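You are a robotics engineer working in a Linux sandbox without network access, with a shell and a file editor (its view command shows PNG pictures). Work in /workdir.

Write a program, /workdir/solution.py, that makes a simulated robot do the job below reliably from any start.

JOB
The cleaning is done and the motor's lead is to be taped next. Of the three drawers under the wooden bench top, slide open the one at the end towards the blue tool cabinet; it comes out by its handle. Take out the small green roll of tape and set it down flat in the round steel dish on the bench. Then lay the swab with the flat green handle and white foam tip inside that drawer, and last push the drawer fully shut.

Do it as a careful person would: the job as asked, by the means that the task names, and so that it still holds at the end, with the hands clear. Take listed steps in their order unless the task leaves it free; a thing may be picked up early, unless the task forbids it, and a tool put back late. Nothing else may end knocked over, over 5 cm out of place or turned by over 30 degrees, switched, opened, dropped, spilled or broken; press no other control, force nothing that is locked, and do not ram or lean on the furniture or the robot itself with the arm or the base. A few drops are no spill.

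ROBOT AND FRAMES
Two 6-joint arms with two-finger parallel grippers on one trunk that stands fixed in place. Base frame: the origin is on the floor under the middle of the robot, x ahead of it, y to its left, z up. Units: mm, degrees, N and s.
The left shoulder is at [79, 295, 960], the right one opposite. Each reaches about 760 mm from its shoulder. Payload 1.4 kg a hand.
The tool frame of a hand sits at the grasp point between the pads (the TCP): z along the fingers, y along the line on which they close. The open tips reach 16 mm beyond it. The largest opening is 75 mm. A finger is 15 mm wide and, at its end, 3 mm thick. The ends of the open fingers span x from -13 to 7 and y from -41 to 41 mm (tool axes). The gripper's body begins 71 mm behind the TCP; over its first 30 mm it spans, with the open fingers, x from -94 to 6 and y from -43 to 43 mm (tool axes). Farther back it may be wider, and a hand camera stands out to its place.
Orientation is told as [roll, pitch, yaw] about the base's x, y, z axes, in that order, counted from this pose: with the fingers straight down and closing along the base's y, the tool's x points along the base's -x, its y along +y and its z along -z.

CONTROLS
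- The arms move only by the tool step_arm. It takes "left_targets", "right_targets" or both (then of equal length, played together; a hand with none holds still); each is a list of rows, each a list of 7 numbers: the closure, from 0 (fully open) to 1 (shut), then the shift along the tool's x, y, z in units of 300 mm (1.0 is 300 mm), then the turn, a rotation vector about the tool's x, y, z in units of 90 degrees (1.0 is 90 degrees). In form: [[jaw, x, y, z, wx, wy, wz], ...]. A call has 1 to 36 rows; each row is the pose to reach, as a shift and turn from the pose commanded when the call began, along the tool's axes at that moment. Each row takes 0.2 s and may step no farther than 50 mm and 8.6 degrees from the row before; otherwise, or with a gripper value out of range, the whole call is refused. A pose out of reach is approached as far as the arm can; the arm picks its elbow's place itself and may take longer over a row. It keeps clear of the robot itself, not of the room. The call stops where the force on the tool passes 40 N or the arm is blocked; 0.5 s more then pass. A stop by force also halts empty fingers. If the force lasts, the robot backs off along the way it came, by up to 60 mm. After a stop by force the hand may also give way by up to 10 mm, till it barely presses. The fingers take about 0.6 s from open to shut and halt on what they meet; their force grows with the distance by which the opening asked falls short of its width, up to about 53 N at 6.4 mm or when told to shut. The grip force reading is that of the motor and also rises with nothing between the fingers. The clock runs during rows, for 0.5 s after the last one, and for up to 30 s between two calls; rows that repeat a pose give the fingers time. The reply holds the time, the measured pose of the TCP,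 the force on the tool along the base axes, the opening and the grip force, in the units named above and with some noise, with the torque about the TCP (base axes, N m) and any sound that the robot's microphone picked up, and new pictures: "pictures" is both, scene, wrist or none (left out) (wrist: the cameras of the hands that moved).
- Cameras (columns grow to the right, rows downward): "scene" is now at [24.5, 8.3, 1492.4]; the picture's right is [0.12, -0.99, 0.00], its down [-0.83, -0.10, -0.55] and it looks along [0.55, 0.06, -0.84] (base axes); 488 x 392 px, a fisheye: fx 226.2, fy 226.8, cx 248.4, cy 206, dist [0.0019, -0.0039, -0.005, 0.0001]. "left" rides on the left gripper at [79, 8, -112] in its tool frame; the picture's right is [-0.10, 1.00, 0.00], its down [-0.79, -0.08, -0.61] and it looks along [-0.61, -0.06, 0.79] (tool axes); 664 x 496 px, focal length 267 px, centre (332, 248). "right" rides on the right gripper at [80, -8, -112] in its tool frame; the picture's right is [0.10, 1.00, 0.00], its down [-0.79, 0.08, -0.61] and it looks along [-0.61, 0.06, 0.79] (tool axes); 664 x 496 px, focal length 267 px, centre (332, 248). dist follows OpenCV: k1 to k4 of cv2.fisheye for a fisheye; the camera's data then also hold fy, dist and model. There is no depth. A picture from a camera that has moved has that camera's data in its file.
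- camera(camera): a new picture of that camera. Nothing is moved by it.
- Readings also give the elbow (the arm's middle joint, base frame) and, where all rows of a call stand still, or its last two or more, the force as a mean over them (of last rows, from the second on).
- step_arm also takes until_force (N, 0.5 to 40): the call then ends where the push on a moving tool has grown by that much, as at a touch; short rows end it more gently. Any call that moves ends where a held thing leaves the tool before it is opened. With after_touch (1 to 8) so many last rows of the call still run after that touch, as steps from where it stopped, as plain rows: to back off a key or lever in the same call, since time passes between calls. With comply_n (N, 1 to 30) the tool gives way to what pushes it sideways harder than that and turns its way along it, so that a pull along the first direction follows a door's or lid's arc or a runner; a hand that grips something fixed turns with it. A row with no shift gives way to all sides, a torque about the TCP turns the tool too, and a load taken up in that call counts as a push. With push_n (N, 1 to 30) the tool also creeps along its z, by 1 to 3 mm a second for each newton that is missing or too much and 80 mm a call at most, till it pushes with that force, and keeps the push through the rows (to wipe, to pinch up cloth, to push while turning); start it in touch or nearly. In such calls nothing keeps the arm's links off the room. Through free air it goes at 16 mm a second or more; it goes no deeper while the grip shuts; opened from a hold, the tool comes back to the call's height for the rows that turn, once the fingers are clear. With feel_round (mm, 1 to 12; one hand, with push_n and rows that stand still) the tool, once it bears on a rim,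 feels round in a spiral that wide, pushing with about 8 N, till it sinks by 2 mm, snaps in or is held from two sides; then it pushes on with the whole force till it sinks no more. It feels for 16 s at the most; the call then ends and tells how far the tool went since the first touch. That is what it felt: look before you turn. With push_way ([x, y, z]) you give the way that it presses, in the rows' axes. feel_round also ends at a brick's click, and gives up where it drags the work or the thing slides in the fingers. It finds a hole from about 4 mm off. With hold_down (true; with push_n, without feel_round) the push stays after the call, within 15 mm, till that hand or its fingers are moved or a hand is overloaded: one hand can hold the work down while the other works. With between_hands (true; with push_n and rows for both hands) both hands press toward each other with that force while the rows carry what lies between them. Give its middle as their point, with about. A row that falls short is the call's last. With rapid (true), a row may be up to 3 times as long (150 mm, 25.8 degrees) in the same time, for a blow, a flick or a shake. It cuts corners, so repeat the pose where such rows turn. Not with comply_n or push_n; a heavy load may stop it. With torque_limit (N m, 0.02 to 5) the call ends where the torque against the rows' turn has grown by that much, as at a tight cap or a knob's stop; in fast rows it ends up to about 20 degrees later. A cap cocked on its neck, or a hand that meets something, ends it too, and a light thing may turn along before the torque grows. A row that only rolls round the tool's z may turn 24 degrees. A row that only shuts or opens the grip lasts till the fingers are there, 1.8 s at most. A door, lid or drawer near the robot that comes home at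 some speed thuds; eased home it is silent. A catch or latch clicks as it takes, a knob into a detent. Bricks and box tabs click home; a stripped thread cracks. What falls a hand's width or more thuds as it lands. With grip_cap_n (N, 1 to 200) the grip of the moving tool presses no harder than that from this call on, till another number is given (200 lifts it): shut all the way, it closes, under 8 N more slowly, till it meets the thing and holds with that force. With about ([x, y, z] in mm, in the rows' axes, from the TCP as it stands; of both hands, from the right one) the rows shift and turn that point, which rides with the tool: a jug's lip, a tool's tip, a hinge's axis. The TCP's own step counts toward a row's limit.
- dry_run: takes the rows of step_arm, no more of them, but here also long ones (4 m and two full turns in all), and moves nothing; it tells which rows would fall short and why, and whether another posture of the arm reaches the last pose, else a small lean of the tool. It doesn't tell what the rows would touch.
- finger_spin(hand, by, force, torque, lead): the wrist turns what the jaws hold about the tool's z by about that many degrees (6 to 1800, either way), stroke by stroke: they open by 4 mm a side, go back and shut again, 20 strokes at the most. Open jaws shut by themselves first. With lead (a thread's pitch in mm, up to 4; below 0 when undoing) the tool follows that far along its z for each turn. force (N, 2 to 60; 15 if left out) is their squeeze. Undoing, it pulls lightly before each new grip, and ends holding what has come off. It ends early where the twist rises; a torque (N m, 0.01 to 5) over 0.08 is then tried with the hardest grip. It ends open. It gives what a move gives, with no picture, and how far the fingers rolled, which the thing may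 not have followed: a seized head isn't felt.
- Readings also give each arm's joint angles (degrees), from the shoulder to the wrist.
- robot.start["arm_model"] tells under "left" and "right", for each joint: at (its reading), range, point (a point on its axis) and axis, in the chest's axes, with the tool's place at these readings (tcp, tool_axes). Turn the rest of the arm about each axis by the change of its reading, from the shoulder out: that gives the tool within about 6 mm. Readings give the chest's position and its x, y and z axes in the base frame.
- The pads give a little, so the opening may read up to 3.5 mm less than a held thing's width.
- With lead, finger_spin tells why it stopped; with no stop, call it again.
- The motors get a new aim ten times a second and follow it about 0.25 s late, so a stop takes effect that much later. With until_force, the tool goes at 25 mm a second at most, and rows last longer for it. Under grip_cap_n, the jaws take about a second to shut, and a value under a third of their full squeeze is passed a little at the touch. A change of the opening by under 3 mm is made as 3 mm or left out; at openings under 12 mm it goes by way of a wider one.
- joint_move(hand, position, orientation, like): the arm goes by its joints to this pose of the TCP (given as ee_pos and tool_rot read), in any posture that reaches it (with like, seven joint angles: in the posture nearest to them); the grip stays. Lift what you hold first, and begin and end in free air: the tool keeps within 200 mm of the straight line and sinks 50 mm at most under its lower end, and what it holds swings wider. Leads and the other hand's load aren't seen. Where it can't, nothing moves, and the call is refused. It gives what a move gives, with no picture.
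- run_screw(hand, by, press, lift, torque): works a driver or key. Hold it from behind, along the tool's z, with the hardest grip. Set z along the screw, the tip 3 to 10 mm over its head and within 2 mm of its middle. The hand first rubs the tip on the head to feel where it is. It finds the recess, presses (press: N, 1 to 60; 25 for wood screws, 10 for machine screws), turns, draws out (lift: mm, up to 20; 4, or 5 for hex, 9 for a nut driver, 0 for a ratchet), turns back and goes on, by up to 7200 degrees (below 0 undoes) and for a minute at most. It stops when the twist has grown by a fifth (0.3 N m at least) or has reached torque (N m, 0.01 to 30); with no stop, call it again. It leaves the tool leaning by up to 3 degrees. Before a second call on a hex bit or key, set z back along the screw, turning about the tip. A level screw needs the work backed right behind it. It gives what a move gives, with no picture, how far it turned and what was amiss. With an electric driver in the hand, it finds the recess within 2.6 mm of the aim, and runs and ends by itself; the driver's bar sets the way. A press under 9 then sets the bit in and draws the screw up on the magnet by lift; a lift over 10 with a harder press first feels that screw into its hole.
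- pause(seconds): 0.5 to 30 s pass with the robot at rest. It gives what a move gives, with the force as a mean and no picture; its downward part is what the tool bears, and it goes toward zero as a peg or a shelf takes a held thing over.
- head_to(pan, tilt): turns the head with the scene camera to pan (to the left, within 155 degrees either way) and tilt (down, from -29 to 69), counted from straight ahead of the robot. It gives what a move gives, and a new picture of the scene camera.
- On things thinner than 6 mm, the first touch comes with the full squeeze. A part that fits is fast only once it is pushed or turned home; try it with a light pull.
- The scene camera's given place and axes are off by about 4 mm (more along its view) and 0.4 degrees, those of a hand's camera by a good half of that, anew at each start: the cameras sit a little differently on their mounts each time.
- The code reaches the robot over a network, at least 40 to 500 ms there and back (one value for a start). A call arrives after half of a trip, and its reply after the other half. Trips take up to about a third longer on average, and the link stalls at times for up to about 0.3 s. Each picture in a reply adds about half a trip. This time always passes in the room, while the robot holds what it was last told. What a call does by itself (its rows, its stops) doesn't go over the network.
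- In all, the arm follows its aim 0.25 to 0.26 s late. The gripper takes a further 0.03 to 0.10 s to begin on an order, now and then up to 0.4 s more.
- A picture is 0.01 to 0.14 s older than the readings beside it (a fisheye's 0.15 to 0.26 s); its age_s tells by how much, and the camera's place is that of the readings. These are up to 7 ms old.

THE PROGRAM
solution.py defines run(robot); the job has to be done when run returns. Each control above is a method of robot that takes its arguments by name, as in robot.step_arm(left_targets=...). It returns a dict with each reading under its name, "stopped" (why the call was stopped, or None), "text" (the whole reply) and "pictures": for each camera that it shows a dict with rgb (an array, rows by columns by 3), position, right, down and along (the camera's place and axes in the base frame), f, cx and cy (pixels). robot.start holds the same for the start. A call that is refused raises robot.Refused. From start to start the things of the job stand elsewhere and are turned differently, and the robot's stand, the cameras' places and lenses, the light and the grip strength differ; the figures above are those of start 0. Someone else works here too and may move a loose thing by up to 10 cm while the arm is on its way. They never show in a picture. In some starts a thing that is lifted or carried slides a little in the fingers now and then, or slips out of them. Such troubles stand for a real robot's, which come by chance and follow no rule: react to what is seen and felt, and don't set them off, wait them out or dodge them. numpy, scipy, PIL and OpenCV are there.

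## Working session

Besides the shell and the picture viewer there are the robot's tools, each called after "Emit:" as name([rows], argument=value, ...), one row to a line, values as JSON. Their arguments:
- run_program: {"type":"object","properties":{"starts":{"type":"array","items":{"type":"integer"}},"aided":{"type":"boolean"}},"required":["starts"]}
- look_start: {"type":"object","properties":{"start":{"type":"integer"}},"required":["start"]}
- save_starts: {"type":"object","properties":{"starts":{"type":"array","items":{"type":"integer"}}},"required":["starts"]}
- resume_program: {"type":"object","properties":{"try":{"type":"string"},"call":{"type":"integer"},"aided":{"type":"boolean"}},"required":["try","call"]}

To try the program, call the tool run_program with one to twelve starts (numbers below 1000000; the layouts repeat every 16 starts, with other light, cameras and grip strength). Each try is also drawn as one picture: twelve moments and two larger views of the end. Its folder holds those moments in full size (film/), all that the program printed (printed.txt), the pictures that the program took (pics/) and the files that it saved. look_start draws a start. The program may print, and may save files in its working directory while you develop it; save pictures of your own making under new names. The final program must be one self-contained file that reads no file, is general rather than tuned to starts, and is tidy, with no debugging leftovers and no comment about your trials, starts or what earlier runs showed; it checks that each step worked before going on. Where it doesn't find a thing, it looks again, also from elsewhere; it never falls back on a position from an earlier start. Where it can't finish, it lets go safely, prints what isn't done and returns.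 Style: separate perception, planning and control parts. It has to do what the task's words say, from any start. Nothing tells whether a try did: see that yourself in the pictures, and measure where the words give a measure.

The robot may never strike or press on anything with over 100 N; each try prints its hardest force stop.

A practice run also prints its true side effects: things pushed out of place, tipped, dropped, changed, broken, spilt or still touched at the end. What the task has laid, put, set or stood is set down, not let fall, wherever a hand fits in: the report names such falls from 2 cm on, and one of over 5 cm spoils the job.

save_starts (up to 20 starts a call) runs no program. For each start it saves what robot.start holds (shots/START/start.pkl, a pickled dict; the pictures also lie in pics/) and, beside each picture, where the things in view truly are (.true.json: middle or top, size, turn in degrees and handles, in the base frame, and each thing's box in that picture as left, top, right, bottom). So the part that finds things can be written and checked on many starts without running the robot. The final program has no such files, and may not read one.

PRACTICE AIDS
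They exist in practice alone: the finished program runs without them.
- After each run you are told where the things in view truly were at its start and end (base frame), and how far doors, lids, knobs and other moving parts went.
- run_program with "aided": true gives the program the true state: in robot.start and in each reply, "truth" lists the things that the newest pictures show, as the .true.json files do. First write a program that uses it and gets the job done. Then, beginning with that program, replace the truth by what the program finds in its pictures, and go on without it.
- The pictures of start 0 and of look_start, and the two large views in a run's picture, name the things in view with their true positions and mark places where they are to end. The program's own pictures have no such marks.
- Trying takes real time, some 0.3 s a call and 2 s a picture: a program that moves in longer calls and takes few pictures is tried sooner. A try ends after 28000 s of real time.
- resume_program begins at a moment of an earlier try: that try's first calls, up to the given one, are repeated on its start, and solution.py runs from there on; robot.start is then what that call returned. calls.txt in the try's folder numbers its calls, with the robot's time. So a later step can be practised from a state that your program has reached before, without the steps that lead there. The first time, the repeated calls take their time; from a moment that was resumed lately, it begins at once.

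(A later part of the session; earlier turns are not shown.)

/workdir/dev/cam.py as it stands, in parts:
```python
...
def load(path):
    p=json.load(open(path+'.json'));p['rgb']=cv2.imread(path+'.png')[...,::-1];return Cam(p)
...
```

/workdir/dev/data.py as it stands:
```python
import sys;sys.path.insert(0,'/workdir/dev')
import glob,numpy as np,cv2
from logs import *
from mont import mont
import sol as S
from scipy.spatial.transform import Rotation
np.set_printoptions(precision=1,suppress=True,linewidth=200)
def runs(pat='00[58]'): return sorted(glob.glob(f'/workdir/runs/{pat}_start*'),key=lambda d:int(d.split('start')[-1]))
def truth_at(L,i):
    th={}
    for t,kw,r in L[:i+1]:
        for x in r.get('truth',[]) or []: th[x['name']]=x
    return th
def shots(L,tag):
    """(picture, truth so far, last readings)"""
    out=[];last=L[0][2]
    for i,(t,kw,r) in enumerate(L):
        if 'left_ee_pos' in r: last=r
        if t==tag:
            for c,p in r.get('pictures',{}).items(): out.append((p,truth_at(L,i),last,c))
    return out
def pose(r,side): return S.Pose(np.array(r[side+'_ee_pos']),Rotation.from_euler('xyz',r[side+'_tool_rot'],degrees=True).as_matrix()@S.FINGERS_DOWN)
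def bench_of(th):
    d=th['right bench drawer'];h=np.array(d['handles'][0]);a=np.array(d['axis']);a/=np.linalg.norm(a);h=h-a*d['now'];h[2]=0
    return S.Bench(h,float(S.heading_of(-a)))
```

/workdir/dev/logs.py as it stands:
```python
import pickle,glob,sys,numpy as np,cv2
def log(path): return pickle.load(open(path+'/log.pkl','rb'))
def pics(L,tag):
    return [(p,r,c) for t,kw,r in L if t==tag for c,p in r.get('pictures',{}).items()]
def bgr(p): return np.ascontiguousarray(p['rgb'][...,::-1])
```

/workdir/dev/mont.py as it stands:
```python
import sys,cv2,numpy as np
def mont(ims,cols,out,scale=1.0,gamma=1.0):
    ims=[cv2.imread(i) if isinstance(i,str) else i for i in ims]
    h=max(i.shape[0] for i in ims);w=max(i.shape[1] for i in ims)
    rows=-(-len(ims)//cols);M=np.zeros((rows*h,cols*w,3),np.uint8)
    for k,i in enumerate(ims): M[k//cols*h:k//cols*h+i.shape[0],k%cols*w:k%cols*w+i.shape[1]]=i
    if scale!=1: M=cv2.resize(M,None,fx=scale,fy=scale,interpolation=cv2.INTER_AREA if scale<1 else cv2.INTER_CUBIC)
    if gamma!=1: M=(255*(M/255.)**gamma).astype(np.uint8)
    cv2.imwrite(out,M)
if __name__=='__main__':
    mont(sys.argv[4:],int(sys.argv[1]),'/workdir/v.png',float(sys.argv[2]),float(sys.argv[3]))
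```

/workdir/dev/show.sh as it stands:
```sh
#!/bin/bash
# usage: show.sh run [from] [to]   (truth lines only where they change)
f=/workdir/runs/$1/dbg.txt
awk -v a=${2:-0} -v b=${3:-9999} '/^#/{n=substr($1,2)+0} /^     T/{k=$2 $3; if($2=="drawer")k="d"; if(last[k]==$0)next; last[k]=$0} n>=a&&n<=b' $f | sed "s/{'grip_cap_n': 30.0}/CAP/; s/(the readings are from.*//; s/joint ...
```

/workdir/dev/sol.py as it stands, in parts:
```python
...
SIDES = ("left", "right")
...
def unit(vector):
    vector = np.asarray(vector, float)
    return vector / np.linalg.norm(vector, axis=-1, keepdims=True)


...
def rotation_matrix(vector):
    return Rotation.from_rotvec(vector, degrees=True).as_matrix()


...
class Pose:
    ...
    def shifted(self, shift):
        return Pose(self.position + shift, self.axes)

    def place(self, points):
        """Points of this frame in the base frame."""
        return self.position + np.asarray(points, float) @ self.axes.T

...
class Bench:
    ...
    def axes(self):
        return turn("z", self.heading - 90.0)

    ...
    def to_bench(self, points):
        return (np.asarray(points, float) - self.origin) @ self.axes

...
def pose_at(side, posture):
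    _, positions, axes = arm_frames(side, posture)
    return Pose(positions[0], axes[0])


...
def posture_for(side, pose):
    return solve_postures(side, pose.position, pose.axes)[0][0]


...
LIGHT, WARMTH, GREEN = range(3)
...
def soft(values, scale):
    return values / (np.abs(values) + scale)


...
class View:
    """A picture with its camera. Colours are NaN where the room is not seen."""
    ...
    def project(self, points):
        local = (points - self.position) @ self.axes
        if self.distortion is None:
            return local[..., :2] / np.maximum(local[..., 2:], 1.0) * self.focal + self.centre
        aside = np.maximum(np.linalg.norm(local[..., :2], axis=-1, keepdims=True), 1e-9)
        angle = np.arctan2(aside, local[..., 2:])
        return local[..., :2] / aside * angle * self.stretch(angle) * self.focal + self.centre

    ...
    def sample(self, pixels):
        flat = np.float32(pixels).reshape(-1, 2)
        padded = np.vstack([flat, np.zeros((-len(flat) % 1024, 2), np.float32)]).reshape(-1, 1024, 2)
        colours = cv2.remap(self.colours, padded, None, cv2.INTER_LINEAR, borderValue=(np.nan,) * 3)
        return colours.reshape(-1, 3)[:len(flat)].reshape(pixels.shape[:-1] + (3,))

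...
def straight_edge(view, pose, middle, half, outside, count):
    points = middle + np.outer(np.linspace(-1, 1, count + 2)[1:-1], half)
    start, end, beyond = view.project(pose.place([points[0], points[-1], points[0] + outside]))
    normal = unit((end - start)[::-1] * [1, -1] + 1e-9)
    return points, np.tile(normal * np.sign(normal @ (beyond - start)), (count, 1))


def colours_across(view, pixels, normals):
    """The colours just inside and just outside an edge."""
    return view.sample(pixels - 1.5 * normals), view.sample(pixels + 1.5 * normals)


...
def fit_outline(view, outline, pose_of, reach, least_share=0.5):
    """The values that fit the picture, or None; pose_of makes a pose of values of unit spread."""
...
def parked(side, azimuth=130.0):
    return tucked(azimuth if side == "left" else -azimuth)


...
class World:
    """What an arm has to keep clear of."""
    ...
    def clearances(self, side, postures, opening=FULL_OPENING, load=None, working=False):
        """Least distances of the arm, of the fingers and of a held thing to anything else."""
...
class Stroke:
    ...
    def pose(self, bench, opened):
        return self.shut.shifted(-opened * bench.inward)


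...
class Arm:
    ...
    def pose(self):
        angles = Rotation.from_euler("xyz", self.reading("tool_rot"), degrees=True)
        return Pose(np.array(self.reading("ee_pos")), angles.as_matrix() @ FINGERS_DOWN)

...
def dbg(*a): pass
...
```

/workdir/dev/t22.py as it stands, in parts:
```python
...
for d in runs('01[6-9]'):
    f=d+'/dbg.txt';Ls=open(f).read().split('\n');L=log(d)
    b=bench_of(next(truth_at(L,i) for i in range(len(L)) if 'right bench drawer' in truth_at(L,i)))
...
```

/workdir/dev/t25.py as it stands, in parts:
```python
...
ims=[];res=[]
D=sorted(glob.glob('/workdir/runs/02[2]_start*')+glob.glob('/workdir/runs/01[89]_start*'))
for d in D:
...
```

View /workdir/v.png

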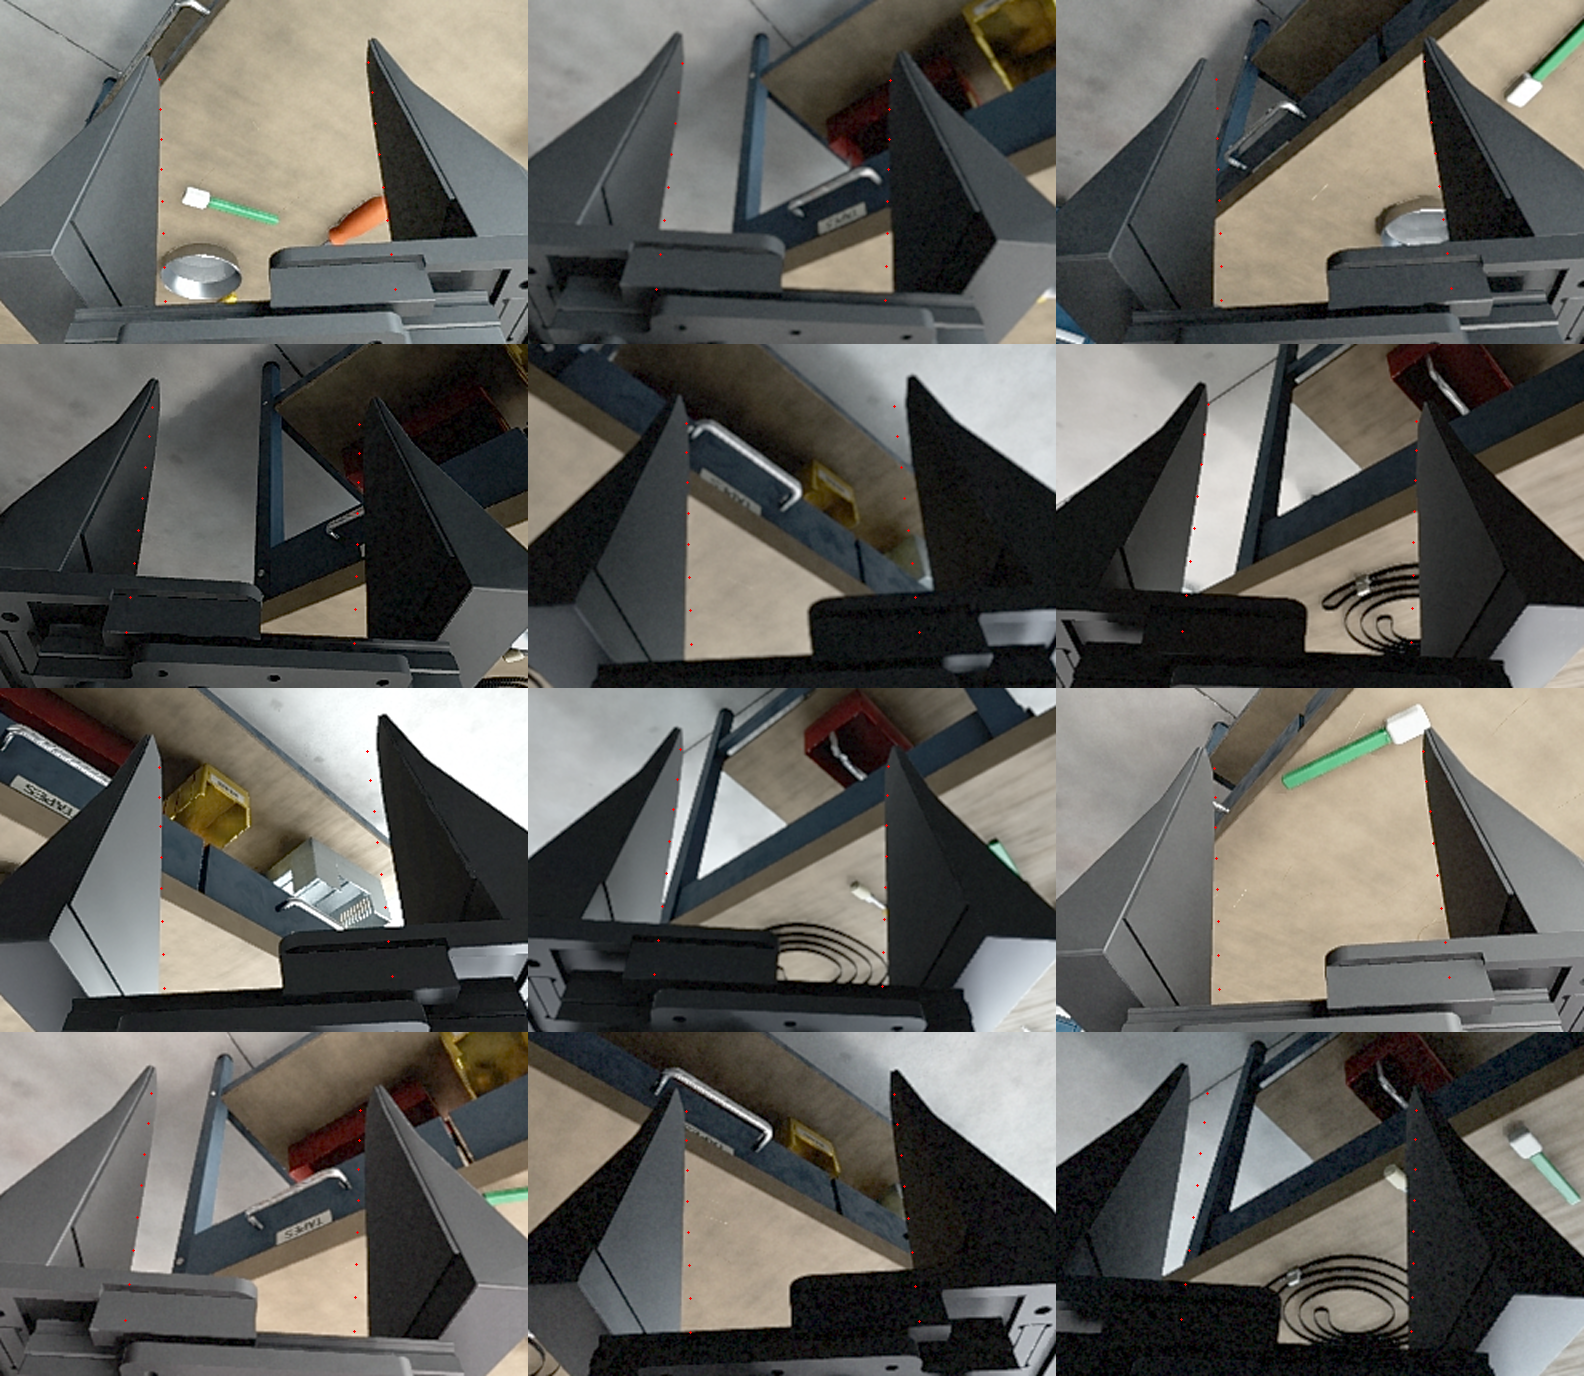

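```bash
cd /workdir/dev && cat > t27.py <<'E'
from data import *
from sol import *
np.set_printoptions(precision=2,suppress=True,linewidth=200)
D={d.split('start')[-1]:d for d in sorted(glob.glob('/workdir/runs/0[012]*_start*')) if os.path.exists(d+'/log.pkl')} if (os:=__import__('os')) else 0
import pickle
starts=[log(d)[0][2] for d in D.values()]
pickle.dump(dict(zip(D,starts)),open('/tmp/starts.pkl','wb'))
print(len(starts))
res=[]
g=np.arange(-9,9.01,0.3)
for r in starts:
    for side in SIDES:
        p=r['pictures'][side];ps=pose(r,side);o=r[side+'_opening'];v=View(p);row=[]
        m=1 if side=='left' else -1
        for s in(-m,m):
            for A,B in(((-12,0,8),(-38,0,-20)),((6,10,-2),(6,22,-30))):
                A,B=np.array(A,float),np.array(B,float)
                a,t=np.meshgrid(g,np.arange(-5,5.01,.4));a=a.ravel();t=t.ravel()
                f=np.linspace(0,1,14)
                P=A+f[:,None]*(B-A)+((a[:,None]+t[:,None]*(f-.5))[...,None])*[0,1,0]
                P[...,1]=s*(o/2+P[...,1])
                px=v.project(ps.place(P));n=unit((px[0,-1]-px[0,0])[::-1]*[1,-1])
                d=np.abs(v.sample(px+1.5*n)-v.sample(px-1.5*n))
                sc=np.nan_to_num(soft(d[...,0],.5)+soft(d[...,1],.2)).mean(1);i=sc.argmax()
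                row.append((a[i]-t[i]/2,a[i]+t[i]/2,sc[i]))
        res.append(row)
res=np.array(res)
print(np.median(res,0));print(1.48*np.median(np.abs(res-np.median(res,0)),0))
print(np.median(res[0::2],0));print(np.median(res[1::2],0))
E
OMP_NUM_THREADS=1 python t27.py
```

```text
Traceback (most recent call last):
  File "/workdir/dev/t27.py", line 6, in <module>
    starts=[log(d)[0][2] for d in D.values()]
            ~~~~~~~~~^^^
IndexError: tuple index out of range
```

```bash
cd /workdir/dev && sed -i "s#/workdir/runs/0\[012\]\*_start\*#/workdir/runs/0[12]*_start*#; s#^starts=.*#D={k:log(d)[0][-1] for k,d in D.items()};D={k:r for k,r in D.items() if 'left' in r.get('pictures',{})};starts=list(D.values())#" t27.py && OMP_NUM_THREADS=1 python t27.py
```

```text
78
[[-0.7   2.1   1.  ]
 [-4.4  -7.2   1.07]
 [-0.2   1.4   1.1 ]
 [-5.3  -7.45  0.99]]
[[1.85 1.85 0.11]
 [2.59 2.81 0.15]
 [2.07 1.92 0.2 ]
 [1.92 1.92 0.12]]
[[-0.65  2.2   0.97]
 [-4.3  -6.95  1.04]
 [ 0.05  1.65  1.14]
 [-5.5  -7.45  1.02]]
[[-0.7   1.95  1.02]
 [-4.55 -7.9   1.08]
 [-0.6   1.3   0.91]
 [-5.1  -7.45  0.97]]
```

```bash
cd /workdir/dev && cat > t28.py <<'E'
from data import *
from sol import *
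import pickle,re,sol
np.set_printoptions(precision=2,suppress=True,linewidth=200)
ST=pickle.load(open('/tmp/starts.pkl','rb'))
E=np.array([[(-12,37.05,8),(-38,39.25,-20)],[(6,42.5,-2),(6,52.2,-30)]],float)
def finger_outline(view,pose):
    edges=[(ends.mean(0)*[1,sign,1],(ends[1]-ends[0])/2*[1,sign,1],np.array([0,sign*out,0]),16) for ends,out in zip(E,(-1,1)) for sign in(-1,1)]
    points,normals=map(np.vstack,zip(*(straight_edge(view,pose,*e) for e in edges)))
    def likeness(pixels):
        step=np.abs(np.subtract(*colours_across(view,pixels,normals)))
        return 0.7*soft(step[...,LIGHT],0.4)+0.5*soft(step[...,WARMTH],0.2)
    return points,normals,likeness
last=[]
sol.dbg=lambda *a:last.append(a)
for it in range(3):
    res=[];out={}
    for k,r in ST.items():
        for side in SIDES:
            p=r['pictures'][side];ps=pose(r,side);v=View(p)
            po=lambda val:ps.shifted(ps.axes@val[:3]*2.3)
            val=fit_outline(v,finger_outline,po,9.0,0.5)
            if val is None: out[k,side]=(None,last[-1][3]);continue
            out[k,side]=(val[:3]*2.3,last[-1][3])
            pts,n,lk=finger_outline(v,po(val));sg=np.sign(pts[:,1])
            g=np.arange(-2.5,2.51,.1)
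            sc=np.nan_to_num(lk(v.project(po(val).place(pts+g[:,None,None]*sg[:,None]*[0,1,0]))))
            # offsets relative to the unshifted hand
            px=v.project(po(val).place(pts+g[sc.argmax(0)][:,None]*sg[:,None]*[0,1,0]))
            p0=v.project(ps.place(pts));p1=v.project(ps.place(pts+sg[:,None]*[0,1,0]))
            res.append(np.where(sc.max(0)>.3,((px-p0)*n).sum(1)/((p1-p0)*n).sum(1),np.nan))
    m=np.nanmean(res,0).reshape(2,2,16).mean(1);f=np.linspace(0,1,18)[1:-1]
    print(m)
    for i in(0,1):
        b,a=np.polyfit(f,m[i],1);E[i,0,1]+=a;E[i,1,1]+=a+b
    V=np.array([o[0] for o in out.values() if o[0] is not None]);print(E[:,:,1],len(V),len(out),V.mean(0),V.std(0),np.percentile([o[1] for o in out.values()],[0,5,20,50]))
pickle.dump(out,open('/tmp/fingers.pkl','wb'))
pairs=[]
for d in sorted(glob.glob('/workdir/runs/02[2]_start*')+glob.glob('/workdir/runs/01[6789]_start*')):
    k=d.split('start')[-1];side=None
    for l in open(d+'/dbg.txt'):
        if l.startswith('PUT'): side=l.split()[1]
        m=re.match(r'DISH \(array\(\[(.*?)\]',l)
        if m and (k,side) in out:
            y=float(m.group(1).split(',')[1]);o=out[k,side]
            if o[0] is not None: pairs.append((y,o[0][1]))
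            break
P=np.array(pairs);print(P.T);print(np.corrcoef(P.T)[0,1],np.polyfit(P[:,1],P[:,0],1),np.std(P[:,0]-P[:,1]))
E
time OMP_NUM_THREADS=1 python t28.py
```

```text
[[ 0.42  0.2   0.21  0.1   0.11  0.17  0.12  0.15  0.19  0.18  0.16  0.17  0.15  0.19  0.21  0.17]
 [ 0.5   0.24 -0.06 -0.28 -0.47 -0.5  -0.43 -0.33 -0.24 -0.16 -0.07  0.04  0.1   0.2   0.32  0.43]]
[[37.27 39.4 ]
 [42.29 52.32]] 156 156 [ 0.42 -0.17 -1.54] [2.   1.44 2.37] [0.66 0.83 0.88 0.94]
[[ 0.23  0.02 -0.02 -0.05 -0.06 -0.04 -0.02 -0.08  0.01 -0.02  0.01  0.05 -0.01  0.04  0.05  0.03]
 [ 0.74  0.46  0.15 -0.1  -0.32 -0.4  -0.36 -0.29 -0.26 -0.16 -0.08 -0.01  0.02  0.11  0.18  0.26]]
[[37.28 39.4 ]
 [42.36 52.24]] 156 156 [ 0.19 -0.19 -0.81] [2.02 1.45 2.43] [0.67 0.82 0.88 0.94]
[[ 0.23  0.01 -0.05 -0.06 -0.09 -0.03 -0.04 -0.09  0.01 -0.03 -0.01  0.03 -0.01  0.04  0.06  0.04]
 [ 0.7   0.43  0.12 -0.14 -0.33 -0.42 -0.37 -0.31 -0.25 -0.14 -0.05  0.01  0.06  0.17  0.25  0.32]]
[[37.28 39.4 ]
 [42.37 52.24]] 156 156 [ 0.19 -0.18 -0.75] [2.01 1.45 2.42] [0.69 0.81 0.88 0.94]
[[-0.4  -2.2  -0.6  -2.8   0.5   0.7   0.    2.6  -1.4   0.4   1.8  -0.3   1.2  -1.4  -1.3   1.7  -1.   -0.1   0.6  -0.9  -0.5   0.7  -0.2  -0.1  -0.8   0.5  -0.7  -0.9  -1.    1.2  -0.4   1.3
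   0.2   0.7   2.2   0.1  -0.1  -1.5  -2.5  -0.6   1.2   1.6  -0.5  -0.4   2.1   0.3   0.3  -4.6  -0.7  -0.2   0.7  -2.7   0.8  -1.8 ]
 [-2.17 -1.31 -0.72 -1.77  0.53  0.9  -0.09  1.67 -1.2  -1.79  2.3   0.72 -0.19 -1.05 -1.54  2.8  -1.64 -0.16  2.14 -1.37 -0.57  1.4   0.17 -1.22 -2.21  0.68 -0.38 -0.6  -1.1  -1.61  0.03  1.4
   0.68  0.55  2.14  0.47 -0.42 -1.46 -1.54  0.17  2.17  1.24 -1.1  -0.21  2.55  0.51 -0.49 -4.7  -0.86 -1.26  0.71 -2.74  1.4  -1.52]]
0.8366162236395467 [ 0.76 -0.01] 0.8210526214595887
real	3m20.906s
user	3m12.804s
sys	0m1.807s
```

```bash
cd /workdir && dev/show.sh 022_start119 20 66 | grep -v -E "^#.*(pause|camera)|T swab|T dish" | cut -c1-170; echo ======; dev/show.sh 022_start129 78 100 | grep -v -E "^#.*(pause|camera)|T dish" | cut -c1-230
```

```text
#20 t=49.0 l n=7 p=[489.2 -165.7 706.3] F=[3.7 1.9 -1.5] o=9.9 g=33.4   
     T drawer 289.7
#21 t=49.9 l n=1 p=[489.4 -166.1 706.1] F=[6.2 -7.9 -0.6] o=9.9 g=33.2   
#22 t=50.8 l n=1 p=[489.3 -166.3 706.3] F=[3.9 -3.9 -0.8] o=9.9 g=33.1   
     T drawer 289.9
#23 t=51.7 l n=2 p=[490.0 -163.8 705.9] F=[0.7 -0.7 0.8] o=9.9 g=33.0   
#24 t=53.1 l n=3 p=[490.2 -163.7 706.0] F=[0.7 -0.8 -0.2] o=43.9 g=0.1 CAP  
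#25 t=54.5 l n=4 p=[451.2 -161.3 721.7] F=[4.5 -6.5 -4.4] o=43.9 g=0.2   
#26 t=62.3 l n=36 p=[383.0 658.1 990.8] F=[6.8 4.3 2.1] o=43.9 g=0.1   
#27 t=66.5 l n=18 p=[-124.0 519.8 1001.7] F=[-1.2 2.2 1.3] o=43.9 g=0.1   
#28 head_to {'pan': 10.266747284125634 'tilt': 55.0} 
     T tape [639.0 -144.0 677.0] -43.0 0
OPENED 288.66
LOCATED tape [ 643.9 -138.1  677. ] 0.0 [694.5 366.6 800. ]
STROKE right 328.0
#29 t=86.6 r n=30 p=[496.7 -190.5 732.3] F=[-5.7 1.2 5.1] o=75.0 g=0.0   
#30 t=87.6 r n=2 p=[482.7 -186.6 720.7] F=[-2.3 -0.6 2.8] o=75.0 g=0.1   
   fit front_outline 0.85 0.99 [ 0.5  0.7  0.1 -0.6  0.1 -0.9  0.   0.  -0.2]
HANDLE [-8.6 -5.   0.2] [1.9 2.3 0.5]
#33 t=92.2 r n=1 p=[473.2 -183.8 719.6] F=[1.5 -0.9 -3.7] o=43.9 g=0.1   
#34 t=92.9 r n=1 p=[476.1 -186.2 724.4] F=[0.9 0.0 -2.6] o=43.9 g=0.0   
#35 t=93.9 r n=2 p=[486.5 -168.3 717.0] F=[-3.1 -1.1 2.8] o=43.9 g=0.1   
#36 t=94.7 r n=1 p=[480.6 -170.0 710.9] F=[-0.7 0.8 0.3] o=43.9 g=0.1   
#37 t=97.2 r n=10 p=[491.2 -149.6 703.8] F=[-3.4 -0.7 2.8] o=43.9 g=0.0 {'until_force': 16.0}  
     T drawer 289.8
#38 t=99.8 r n=3 p=[491.7 -149.6 699.1] F=[-2.3 -0.2 0.4] o=8.7 g=26.4 CAP  
     T drawer 289.7
     T tape [640.0 -144.0 677.0] -43.0 0
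#39 t=100.8 r n=2 p=[479.7 -164.4 699.9] F=[2.9 3.8 -4.8] o=8.7 g=26.2   
     T drawer 307.9
     T tape [627.0 -157.0 677.0] -43.0 0
#40 t=106.6 r n=26 p=[463.6 -179.6 700.0] F=[-0.2 0.4 0.3] o=8.7 g=25.8 {'until_force': 18.0} stopped in row 26 (right hand): the force on the tool changed by as much as 
     T drawer 329.9
     T tape [611.0 -172.0 677.0] -43.0 0
#41 t=107.3 r n=1 p=[463.6 -179.6 700.1] F=[0.5 2.0 0.2] o=8.6 g=25.8   
#42 t=108.7 r n=3 p=[462.9 -179.5 699.2] F=[-0.8 0.7 -0.4] o=43.6 g=0.0 CAP  
#43 t=110.1 r n=4 p=[449.2 -213.5 722.5] F=[1.0 0.6 -3.3] o=43.6 g=0.1   
#44 t=117.0 r n=30 p=[-121.9 -523.3 996.7] F=[0.4 0.4 0.3] o=43.6 g=0.0   
#45 head_to {'pan': 10.266747284125634 'tilt': 55.0} 
OPENED 331.76
LOCATED tape [ 612.5 -165.   677. ] 0.0 [694.8 366.4 800. ]
TAKE right t35.0 h-45 [ 607.7 -160.2  684.1] hov[ 0.  0. 90.] peek34 goal=False q=[ 19.8  80.1  44.2  39.  -31.3  60.1]
#46 t=135.0 r n=35 p=[597.9 -141.5 794.1] F=[-12.4 -6.1 1.2] o=74.6 g=0.0   
   fit tape_outline 0.73 0.95 [-0.1  1.1 -0.2  0.3 -0.7 -0.1  0.   0.   0. ]
SEEN tape [ 614.5 -175.5  669.9] -0.0 [-0.5  3.8 -0.8]
#49 t=139.0 r n=3 p=[611.1 -170.8 771.8] F=[5.2 2.2 0.4] o=74.6 g=0.0   
#50 t=140.4 r n=4 p=[618.2 -168.3 721.1] F=[-1.2 0.4 1.6] o=74.6 g=0.0   
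#51 t=141.1 r n=1 p=[613.5 -168.2 716.6] F=[-12.4 -4.7 3.5] o=74.6 g=0.2   
#52 t=141.9 r n=1 p=[606.9 -173.1 704.5] F=[0.7 1.0 -1.4] o=74.6 g=0.0   
#53 t=142.7 r n=1 p=[610.4 -168.5 710.8] F=[-3.4 -1.5 -0.3] o=74.6 g=0.1   
   fit tape_outline 0.72 0.94 [ 0.3  0.1 -0.1  0.2  0.   0.8  0.   0.   0. ]
SEEN tape [ 615.7 -175.4  670.6] -0.0 [ 0.1  3.9 -1. ]
#56 t=146.8 r n=3 p=[622.3 -167.8 699.8] F=[-3.4 -0.9 1.7] o=74.6 g=0.1   
#57 t=147.6 r n=1 p=[620.1 -167.9 699.3] F=[0.6 0.8 1.3] o=74.6 g=0.0   
     T tape [610.0 -173.0 677.0] -43.0 0
#58 t=148.3 r n=1 p=[619.9 -168.1 699.1] F=[1.7 1.5 2.5] o=74.6 g=0.0   
     T tape [610.0 -173.0 678.0] -43.0 0
OFFSET 21.44 [15.  -9.5 23.8]
SETBACK the fingers came down beside the tape
#59 t=149.5 r n=3 p=[608.1 -172.8 711.0] F=[7.0 4.0 -3.2] o=74.6 g=0.2   
     T tape [607.0 -175.0 677.0] -44.0 0
#60 t=151.1 r n=5 p=[618.2 -165.6 781.6] F=[4.0 2.1 -1.3] o=74.6 g=0.1   
#61 t=160.5 r n=34 p=[-123.1 -524.1 996.0] F=[0.8 0.9 -1.0] o=74.6 g=0.1   
#62 head_to {'pan': 10.266747284125634 'tilt': 55.0} 
OPENED 331.76
LOCATED tape [ 609.6 -168.3  677. ] 0.0 [694.7 366.3 800. ]
TAKE right t20.0 h15 [ 604.8 -169.6  684.8] hov[ 0.  0. 90.] peek90 goal=False q=[13.4 80.1 42.1 37.8  0.5 -1.5]
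#63 t=178.5 r n=34 p=[609.3 -168.6 797.9] F=[-11.9 -2.6 1.1] o=74.6 g=0.0   
   fit tape_outline 0.69 0.88 [ 0.5  0.6 -0.7 -0.2 -0.6 -0.5  0.   0.   0. ]
SEEN tape [ 608.1 -179.5  672.1] 0.0 [ 1.6  2.2 -2.4]
#66 t=182.8 r n=2 p=[605.3 -181.5 778.0] F=[-0.7 -0.1 1.0] o=74.6 g=0.0   
======
#78 t=170.2 l n=2 p=[409.3 -24.5 825.9] F=[-3.9 2.8 -0.6] o=43.9 g=0.1   
#79 t=171.1 l n=1 p=[409.0 -27.8 823.0] F=[10.5 -8.6 1.4] o=43.9 g=0.0   
#80 t=172.2 l n=2 p=[410.7 -26.3 821.2] F=[5.6 -5.4 4.2] o=43.9 g=0.1   
#81 t=173.1 l n=1 p=[409.0 -27.3 820.8] F=[-7.2 6.7 4.1] o=43.6 g=0.0   
#82 t=174.0 l n=1 p=[409.5 -28.3 820.3] F=[6.5 -7.0 9.7] o=43.6 g=0.1   
OFFSET -8.93 [1.  2.4 2. ]
#83 t=175.1 l n=2 p=[408.9 -28.0 822.0] F=[5.1 -2.6 1.1] o=43.9 g=0.1   
#84 t=177.8 l n=3 p=[410.8 -28.7 823.6] F=[5.1 -4.7 2.0] o=11.6 g=25.5 CAP  
     T swab [415.0 -5.0 807.0] -179.0 3
#85 t=179.1 l n=3 p=[423.2 -39.9 855.6] F=[-4.3 5.4 -3.0] o=11.6 g=26.7   
     T swab [426.0 -13.0 831.0] -179.0 1
#86 t=180.0 l n=1 p=[457.8 -69.5 862.7] F=[-7.3 8.1 -3.7] o=11.6 g=26.1   
     T swab [452.0 -34.0 825.0] -178.0 8
PUT left t0.0 h0 [310.7 299.2 684.1] hov[ 0.  0. 70.] peek27 goal=True q=[ -0.1  41.9 128.9   9.2   0.   -0.3]
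#87 t=190.7 l n=23 p=[420.6 225.7 730.4] F=[-8.6 5.7 29.0] o=11.2 g=26.8   
     T drawer 283.6
     T swab [422.0 228.0 719.0] -180.0 17
#88 t=191.8 l n=3 p=[417.4 226.0 734.7] F=[0.0 1.9 6.2] o=11.2 g=27.1  stopped in row 3 (left hand): the force on the tool passed its limit at 47 N 
     T drawer 283.3
     T swab [418.0 227.0 720.0] 179.0 19
SETBACK the left arm was stopped on its way
#89 t=192.8 l n=1 p=[419.0 225.0 733.6] F=[-2.9 4.2 13.6] o=11.2 g=26.8   
     T drawer 282.2
     T swab [420.0 226.0 720.0] -180.0 19
PUT left t0.0 h0 [363.7 310.  684.1] hov[ 0.  0. 70.] peek27 goal=True q=[  1.7  47.5 114.4  18.2   0.    1.5]
#90 t=198.9 l n=6 p=[371.0 307.1 747.9] F=[3.6 0.9 -3.3] o=11.2 g=26.9   
     T drawer 282.1
     T swab [370.0 305.0 736.0] -177.0 25
#91 t=200.4 l n=4 p=[360.7 311.0 708.9] F=[-0.7 -0.5 3.8] o=11.2 g=26.9   
     T swab [359.0 309.0 699.0] -177.0 26
#92 t=201.5 l n=2 p=[366.3 311.5 713.3] F=[-0.2 -1.6 -1.8] o=11.2 g=27.0   
     T swab [366.0 309.0 702.0] -178.0 25
#93 t=202.9 l n=4 p=[367.8 309.2 695.4] F=[-4.3 1.1 7.0] o=11.2 g=27.7   
     T swab [366.0 309.0 687.0] -178.0 13
#94 t=204.1 l n=2 p=[365.0 310.5 685.7] F=[-2.3 -0.9 7.3] o=11.2 g=27.9   
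     T swab [364.0 309.0 677.0] -178.0 3
#95 t=205.2 l n=2 p=[365.4 310.8 682.6] F=[0.1 0.6 8.8] o=11.2 g=26.6   
     T swab [364.0 309.0 674.0] -178.0 1
#96 t=206.2 l n=2 p=[365.2 311.5 681.3] F=[3.5 0.1 16.1] o=11.2 g=27.3   
LOWERED -2.78
#97 t=207.1 l n=1 p=[365.1 310.8 682.9] F=[-0.8 0.8 8.0] o=11.2 g=27.0   
     T swab [364.0 309.0 674.0] -177.0 1
#98 t=208.6 l n=3 p=[366.4 310.9 680.1] F=[-0.1 -0.6 5.8] o=23.1 g=0.1 CAP  
#99 t=209.9 l n=3 p=[364.3 311.1 704.3] F=[4.1 -0.3 -3.3] o=23.1 g=0.1   
#100 t=211.4 l n=4 p=[380.2 303.4 749.5] F=[0.9 0.1 -1.4] o=23.1 g=0.0   
```

```bash
cd /workdir/dev && cat > t29.py <<'E'
from data import *
from sol import *
import pickle
np.set_printoptions(precision=1,suppress=True,linewidth=200)
d='/workdir/runs/'+sys.argv[1];a,b=int(sys.argv[2]),int(sys.argv[3])
J=pickle.load(open(d+'/joints.pkl','rb'));L=log(d)
for n,side,q0,c0,q1,c1,r,o,k in J:
    if a<=n<=b:
        th=truth_at(L,n);B=bench_of(th)
        print(n,side[0],k,'q',q1,'c-q',c1-q1,'dq',q1-q0,'cmd',pose_at(side,c1).position,'at',pose_at(side,q1).position,'bench',B.to_bench(pose_at(side,q1).position))
if len(sys.argv)>4:
    n=int(sys.argv[4]);th=truth_at(L,n);B=bench_of(th)
    for k,t in th.items():
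        if 'centre' in t: print(k,B.to_bench(t['centre']),t.get('size'))
    e=[x for x in J if x[0]==n][0];side=e[1];c=pose_at(side,e[3])
    rows=[x for x in L if x[1].get('n')==n][0][1][side+'_targets']
    W=World({s:parked(s) for s in SIDES},B,th['right bench drawer']['now'])
    for row in rows:
        p=Pose(c.place(np.array(row[1:4])*300),c.axes@rotation_matrix(np.array(row[4:])*90));q=posture_for(side,p)
        print(B.to_bench(p.position),q,np.ravel(W.clearances(side,q,12)))
    print(np.ravel(W.clearances(side,e[4],12)))
E
OMP_NUM_THREADS=1 python t29.py 022_start119 49 58; OMP_NUM_THREADS=1 python t29.py 022_start129 85 90 87
```

```text
49 r 3 q [ 18.5  75.5  32.8  57.5 -30.7  59.5] c-q [-0.4  4.2 -7.3  4.2  0.6  0. ] dq [ -3.5  11.7 -19.2  11.6   0.9  -2.1] cmd [ 611.8 -172.4  765.5] at [ 611.1 -170.8  771.8] bench [ 101.8 -210.9  771.8]
50 r 4 q [ 18.4  81.   33.3  50.  -30.3  59.6] c-q [-0.3  3.7 -5.2  2.7  0.6  0.5] dq [-0.1  5.5  0.5 -7.5  0.4  0.1] cmd [ 617.4 -169.2  709.9] at [ 618.2 -168.3  721.1] bench [ 105.  -204.1  721.1]
51 r 1 q [ 18.5  81.9  32.4  51.4 -30.1  59.9] c-q [-0.3  2.8 -4.3  2.6  0.4  0.4] dq [ 0.1  0.9 -1.   1.4  0.2  0.3] cmd [ 612.1 -170.9  709. ] at [ 613.5 -168.2  716.6] bench [ 101.6 -207.4  716.6]
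52 r 1 q [ 18.3  81.3  36.2  49.  -30.4  59.1] c-q [-0.2  3.3 -8.1  5.1 -0.2  0.4] dq [-0.2 -0.5  3.8 -2.4 -0.3 -0.8] cmd [ 612.2 -173.8  709.8] at [ 606.9 -173.1  704.5] bench [ 100.4 -215.5  704.5]
53 r 1 q [ 18.7  81.9  33.6  50.6 -30.5  59.5] c-q [ 0.1  2.8 -5.5  3.5 -0.1  0.6] dq [ 0.3  0.6 -2.6  1.6 -0.1  0.4] cmd [ 611.3 -167.6  709.8] at [ 610.4 -168.5  710.8] bench [  99.6 -209.8  710.8]
56 r 3 q [ 18.3  83.4  33.6  46.2 -30.5  60. ] c-q [-0.4  2.4 -2.8  1.7  0.9  0.6] dq [-0.4  1.6 -0.2 -4.3 -0.   0.6] cmd [ 619.3 -170.   689. ] at [ 622.3 -167.8  699.8] bench [ 107.6 -200.9  699.8]
57 r 1 q [ 18.2  83.3  33.8  46.5 -29.8  59.5] c-q [-0.3  2.5 -3.   2.8  0.6  0.1] dq [-0.1 -0.1  0.2  0.3  0.6 -0.5] cmd [ 613.  -171.2  687.7] at [ 620.1 -167.9  699.3] bench [ 106.1 -202.5  699.3]
58 r 1 q [ 18.2  83.1  34.1  46.3 -29.8  59.5] c-q [-0.3  3.3 -3.8  2.7  0.6  0.7] dq [-0.  -0.1  0.3 -0.2  0.  -0. ] cmd [ 613.3 -170.9  683.5] at [ 619.9 -168.1  699.1] bench [ 106.1 -202.8  699.1]
85 l 3 q [-41.6  63.8  34.6  76.3   5.4 -41.1] c-q [-0.1  1.1 -1.9  5.7  0.3 -0.2] dq [-0.   0.6 -8.7  4.3  0.  -0.3] cmd [409.1 -27.  855.8] at [423.2 -39.9 855.6] bench [228.2 155.2 855.6]
86 l 1 q [-41.6  69.5  22.2  73.7   5.5 -40.7] c-q [-0.1  1.3 -1.2 13.3  0.2  0.1] dq [  0.    5.6 -12.4  -2.6   0.1   0.3] cmd [416.6 -33.1 856.3] at [457.8 -69.5 862.7] bench [224.6 200.6 862.7]
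87 l 23 q [ -5.6  37.5 119.2   4.8 -11.2  -8.5] c-q [  5.5 -11.1   8.8  18.9  11.2   8.2] dq [ 35.9 -31.9  97.  -68.9 -16.7  32.2] cmd [321.6 299.2 759.8] at [420.6 225.7 730.4] bench [ 42.2 -34.1 730.4]
88 l 3 q [ -5.   37.  118.7   6.9 -12.9  -7.5] c-q [0. 0. 0. 0. 0. 0.] dq [ 0.6 -0.5 -0.4  2.1 -1.7  1. ] cmd [417.4 226.  734.7] at [417.4 226.  734.7] bench [ 44.3 -36.2 734.7]
89 l 1 q [ -5.4  37.1 118.9   6.  -12.1  -8.6] c-q [-0.6  1.   0.7 -1.6  1.1 -0.2] dq [-0.4  0.1  0.2 -0.9  0.8 -1.1] cmd [416.3 224.7 725.8] at [419.  225.  733.6] bench [ 43.8 -34.7 733.6]
90 l 6 q [  1.1  36.1 114.5  27.7   0.3   0.3] c-q [ 0.6 -1.7 -1.1  2.6 -0.3  1.2] dq [ 6.5 -1.1 -4.4 21.7 12.3  8.9] cmd [374.2 310.3 761. ] at [371.  307.1 747.9] bench [  19.7 -126.6  747.9]
right bench drawer [ -0.  -95.5 691. ] None
steel parts dish [-51.6 285.6 813. ] [112.0, 109.0, 27.0]
foam swab [ 39.6 -34.7 719. ] [125.0, 20.0, 14.0]
felt oiler [209.3 306.1 807. ] [140.0, 14.0, 14.0]
new belt clip [215.  498.5 810. ] [9.0, 16.0, 21.0]
insulating tape [-51.6 289.9 813. ] [62.0, 62.0, 19.0]
duct tape [ 99.7 -25.5 692. ] [115.0, 115.0, 48.0]
masking tape [-101.1 -145.7  680. ] [112.0, 112.0, 25.0]
tape measure [-70.7  -5.  701. ] [72.0, 32.0, 67.0]
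new drive belt [ 93.3 488.6 804. ] None
dusting brush [-229.8  523.2  804. ] [173.0, 26.0, 9.0]
star screwdriver [-384.7  313.2  813. ] [27.0, 27.0, 168.0]
middle bench drawer [-420.7  188.   691. ] None
new yellow ink cartridge [-189.5  628.6  836. ] [44.0, 20.0, 64.0]
new magenta ink cartridge [-219.9  627.9  836. ] [44.0, 20.0, 64.0]
cartridge tray [-235.5  627.9  815. ] [135.0, 65.0, 30.0]
oil pad tin [-110.3  678.1  808. ] [64.0, 64.0, 17.0]
new cyan ink cartridge [-251.   627.9  836. ] [44.0, 20.0, 64.0]
[227.4 156.7 860. ] [-41.6  70.1  21.3  84.5   5.7 -40.7] [81.7 43.7  inf]
[225.8 183.1 871.6] [-41.6  68.3  22.2  78.4   5.6 -40.7] [80.6 55.   inf]
[226.1 176.6 882.4] [-41.6  65.6  24.9  78.7   5.5 -40.7] [79.1 65.8  inf]
[228.1 144.  892. ] [-41.6  62.4  29.   84.2   5.5 -40.7] [77.3 75.8  inf]
[215.9 121.1 905.2] [-39.9  58.6  33.7  86.6   5.3 -39.1] [75.5 88.9  inf]
[189.2 105.8 920. ] [-36.5  53.8  39.2  85.7   4.8 -35.8] [ 73.5 103.7   inf]
[164.2  87.3 933.8] [-33.   49.   44.9  84.8   4.4 -32.3] [ 72.  117.6   inf]
[141.1  65.9 946.6] [-29.4  44.1  50.6  83.8   3.9 -28.9] [ 71.  130.5   inf]
[120.3  41.5 958.2] [-25.7  39.1  56.5  82.9   3.4 -25.3] [ 70.5 142.1   inf]
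[102.2  14.6 968.5] [-22.   34.   62.5  81.9   2.9 -21.7] [ 70.5 152.4   inf]
[ 87.1 -14.7 977.1] [-18.2  28.8  68.7  80.9   2.4 -18. ] [ 71.1 163.5   inf]
[ 75.5 -46.  983.9] [-14.3  23.5  75.   79.9   1.9 -14.2] [ 72.4 177.6   inf]
[ 67.5 -78.8 988.7] [-10.3  18.   81.4  78.9   1.4 -10.3] [ 74.3 194.8   inf]
[  63.6 -112.5  991.1] [-6.2 12.3 88.1 77.8  0.8 -6.3] [ 76.8 198.2   inf]
[  63.9 -146.5  991. ] [-2.   6.5 94.9 76.7  0.2 -2.1] [ 79.4 178.    inf]
[  59.9 -155.7  972.2] [ -0.1   5.7 100.1  72.3   0.   -0.3] [ 79.6 164.6   inf]
[  52.4 -148.1  939.9] [ -0.1   8.6 104.1  65.3  -0.   -0.3] [ 78.6 160.4   inf]
[  47.4 -143.1  906.6] [ -0.1  11.7 108.2  58.2  -0.   -0.3] [ 77.1 155.6   inf]
[  45.2 -140.9  872.7] [ -0.1  14.9 112.5  50.8   0.   -0.3] [ 75.6 128.6   inf]
[  45.9 -141.6  838.6] [ -0.1  18.1 116.8  43.2  -0.   -0.3] [ 74.2 103.4   inf]
[  49.7 -145.4  805. ] [ -0.1  21.5 121.3  35.3  -0.   -0.3] [71.7 81.8  inf]
[  56.6 -152.4  772.4] [ -0.1  25.  126.   27.1   0.   -0.3] [51.  66.3  inf]
[  60.3 -156.   759.8] [ -0.1  26.4 127.9  23.7  -0.   -0.3] [44.8 60.1  inf]
[24.3 21.3  inf]
```

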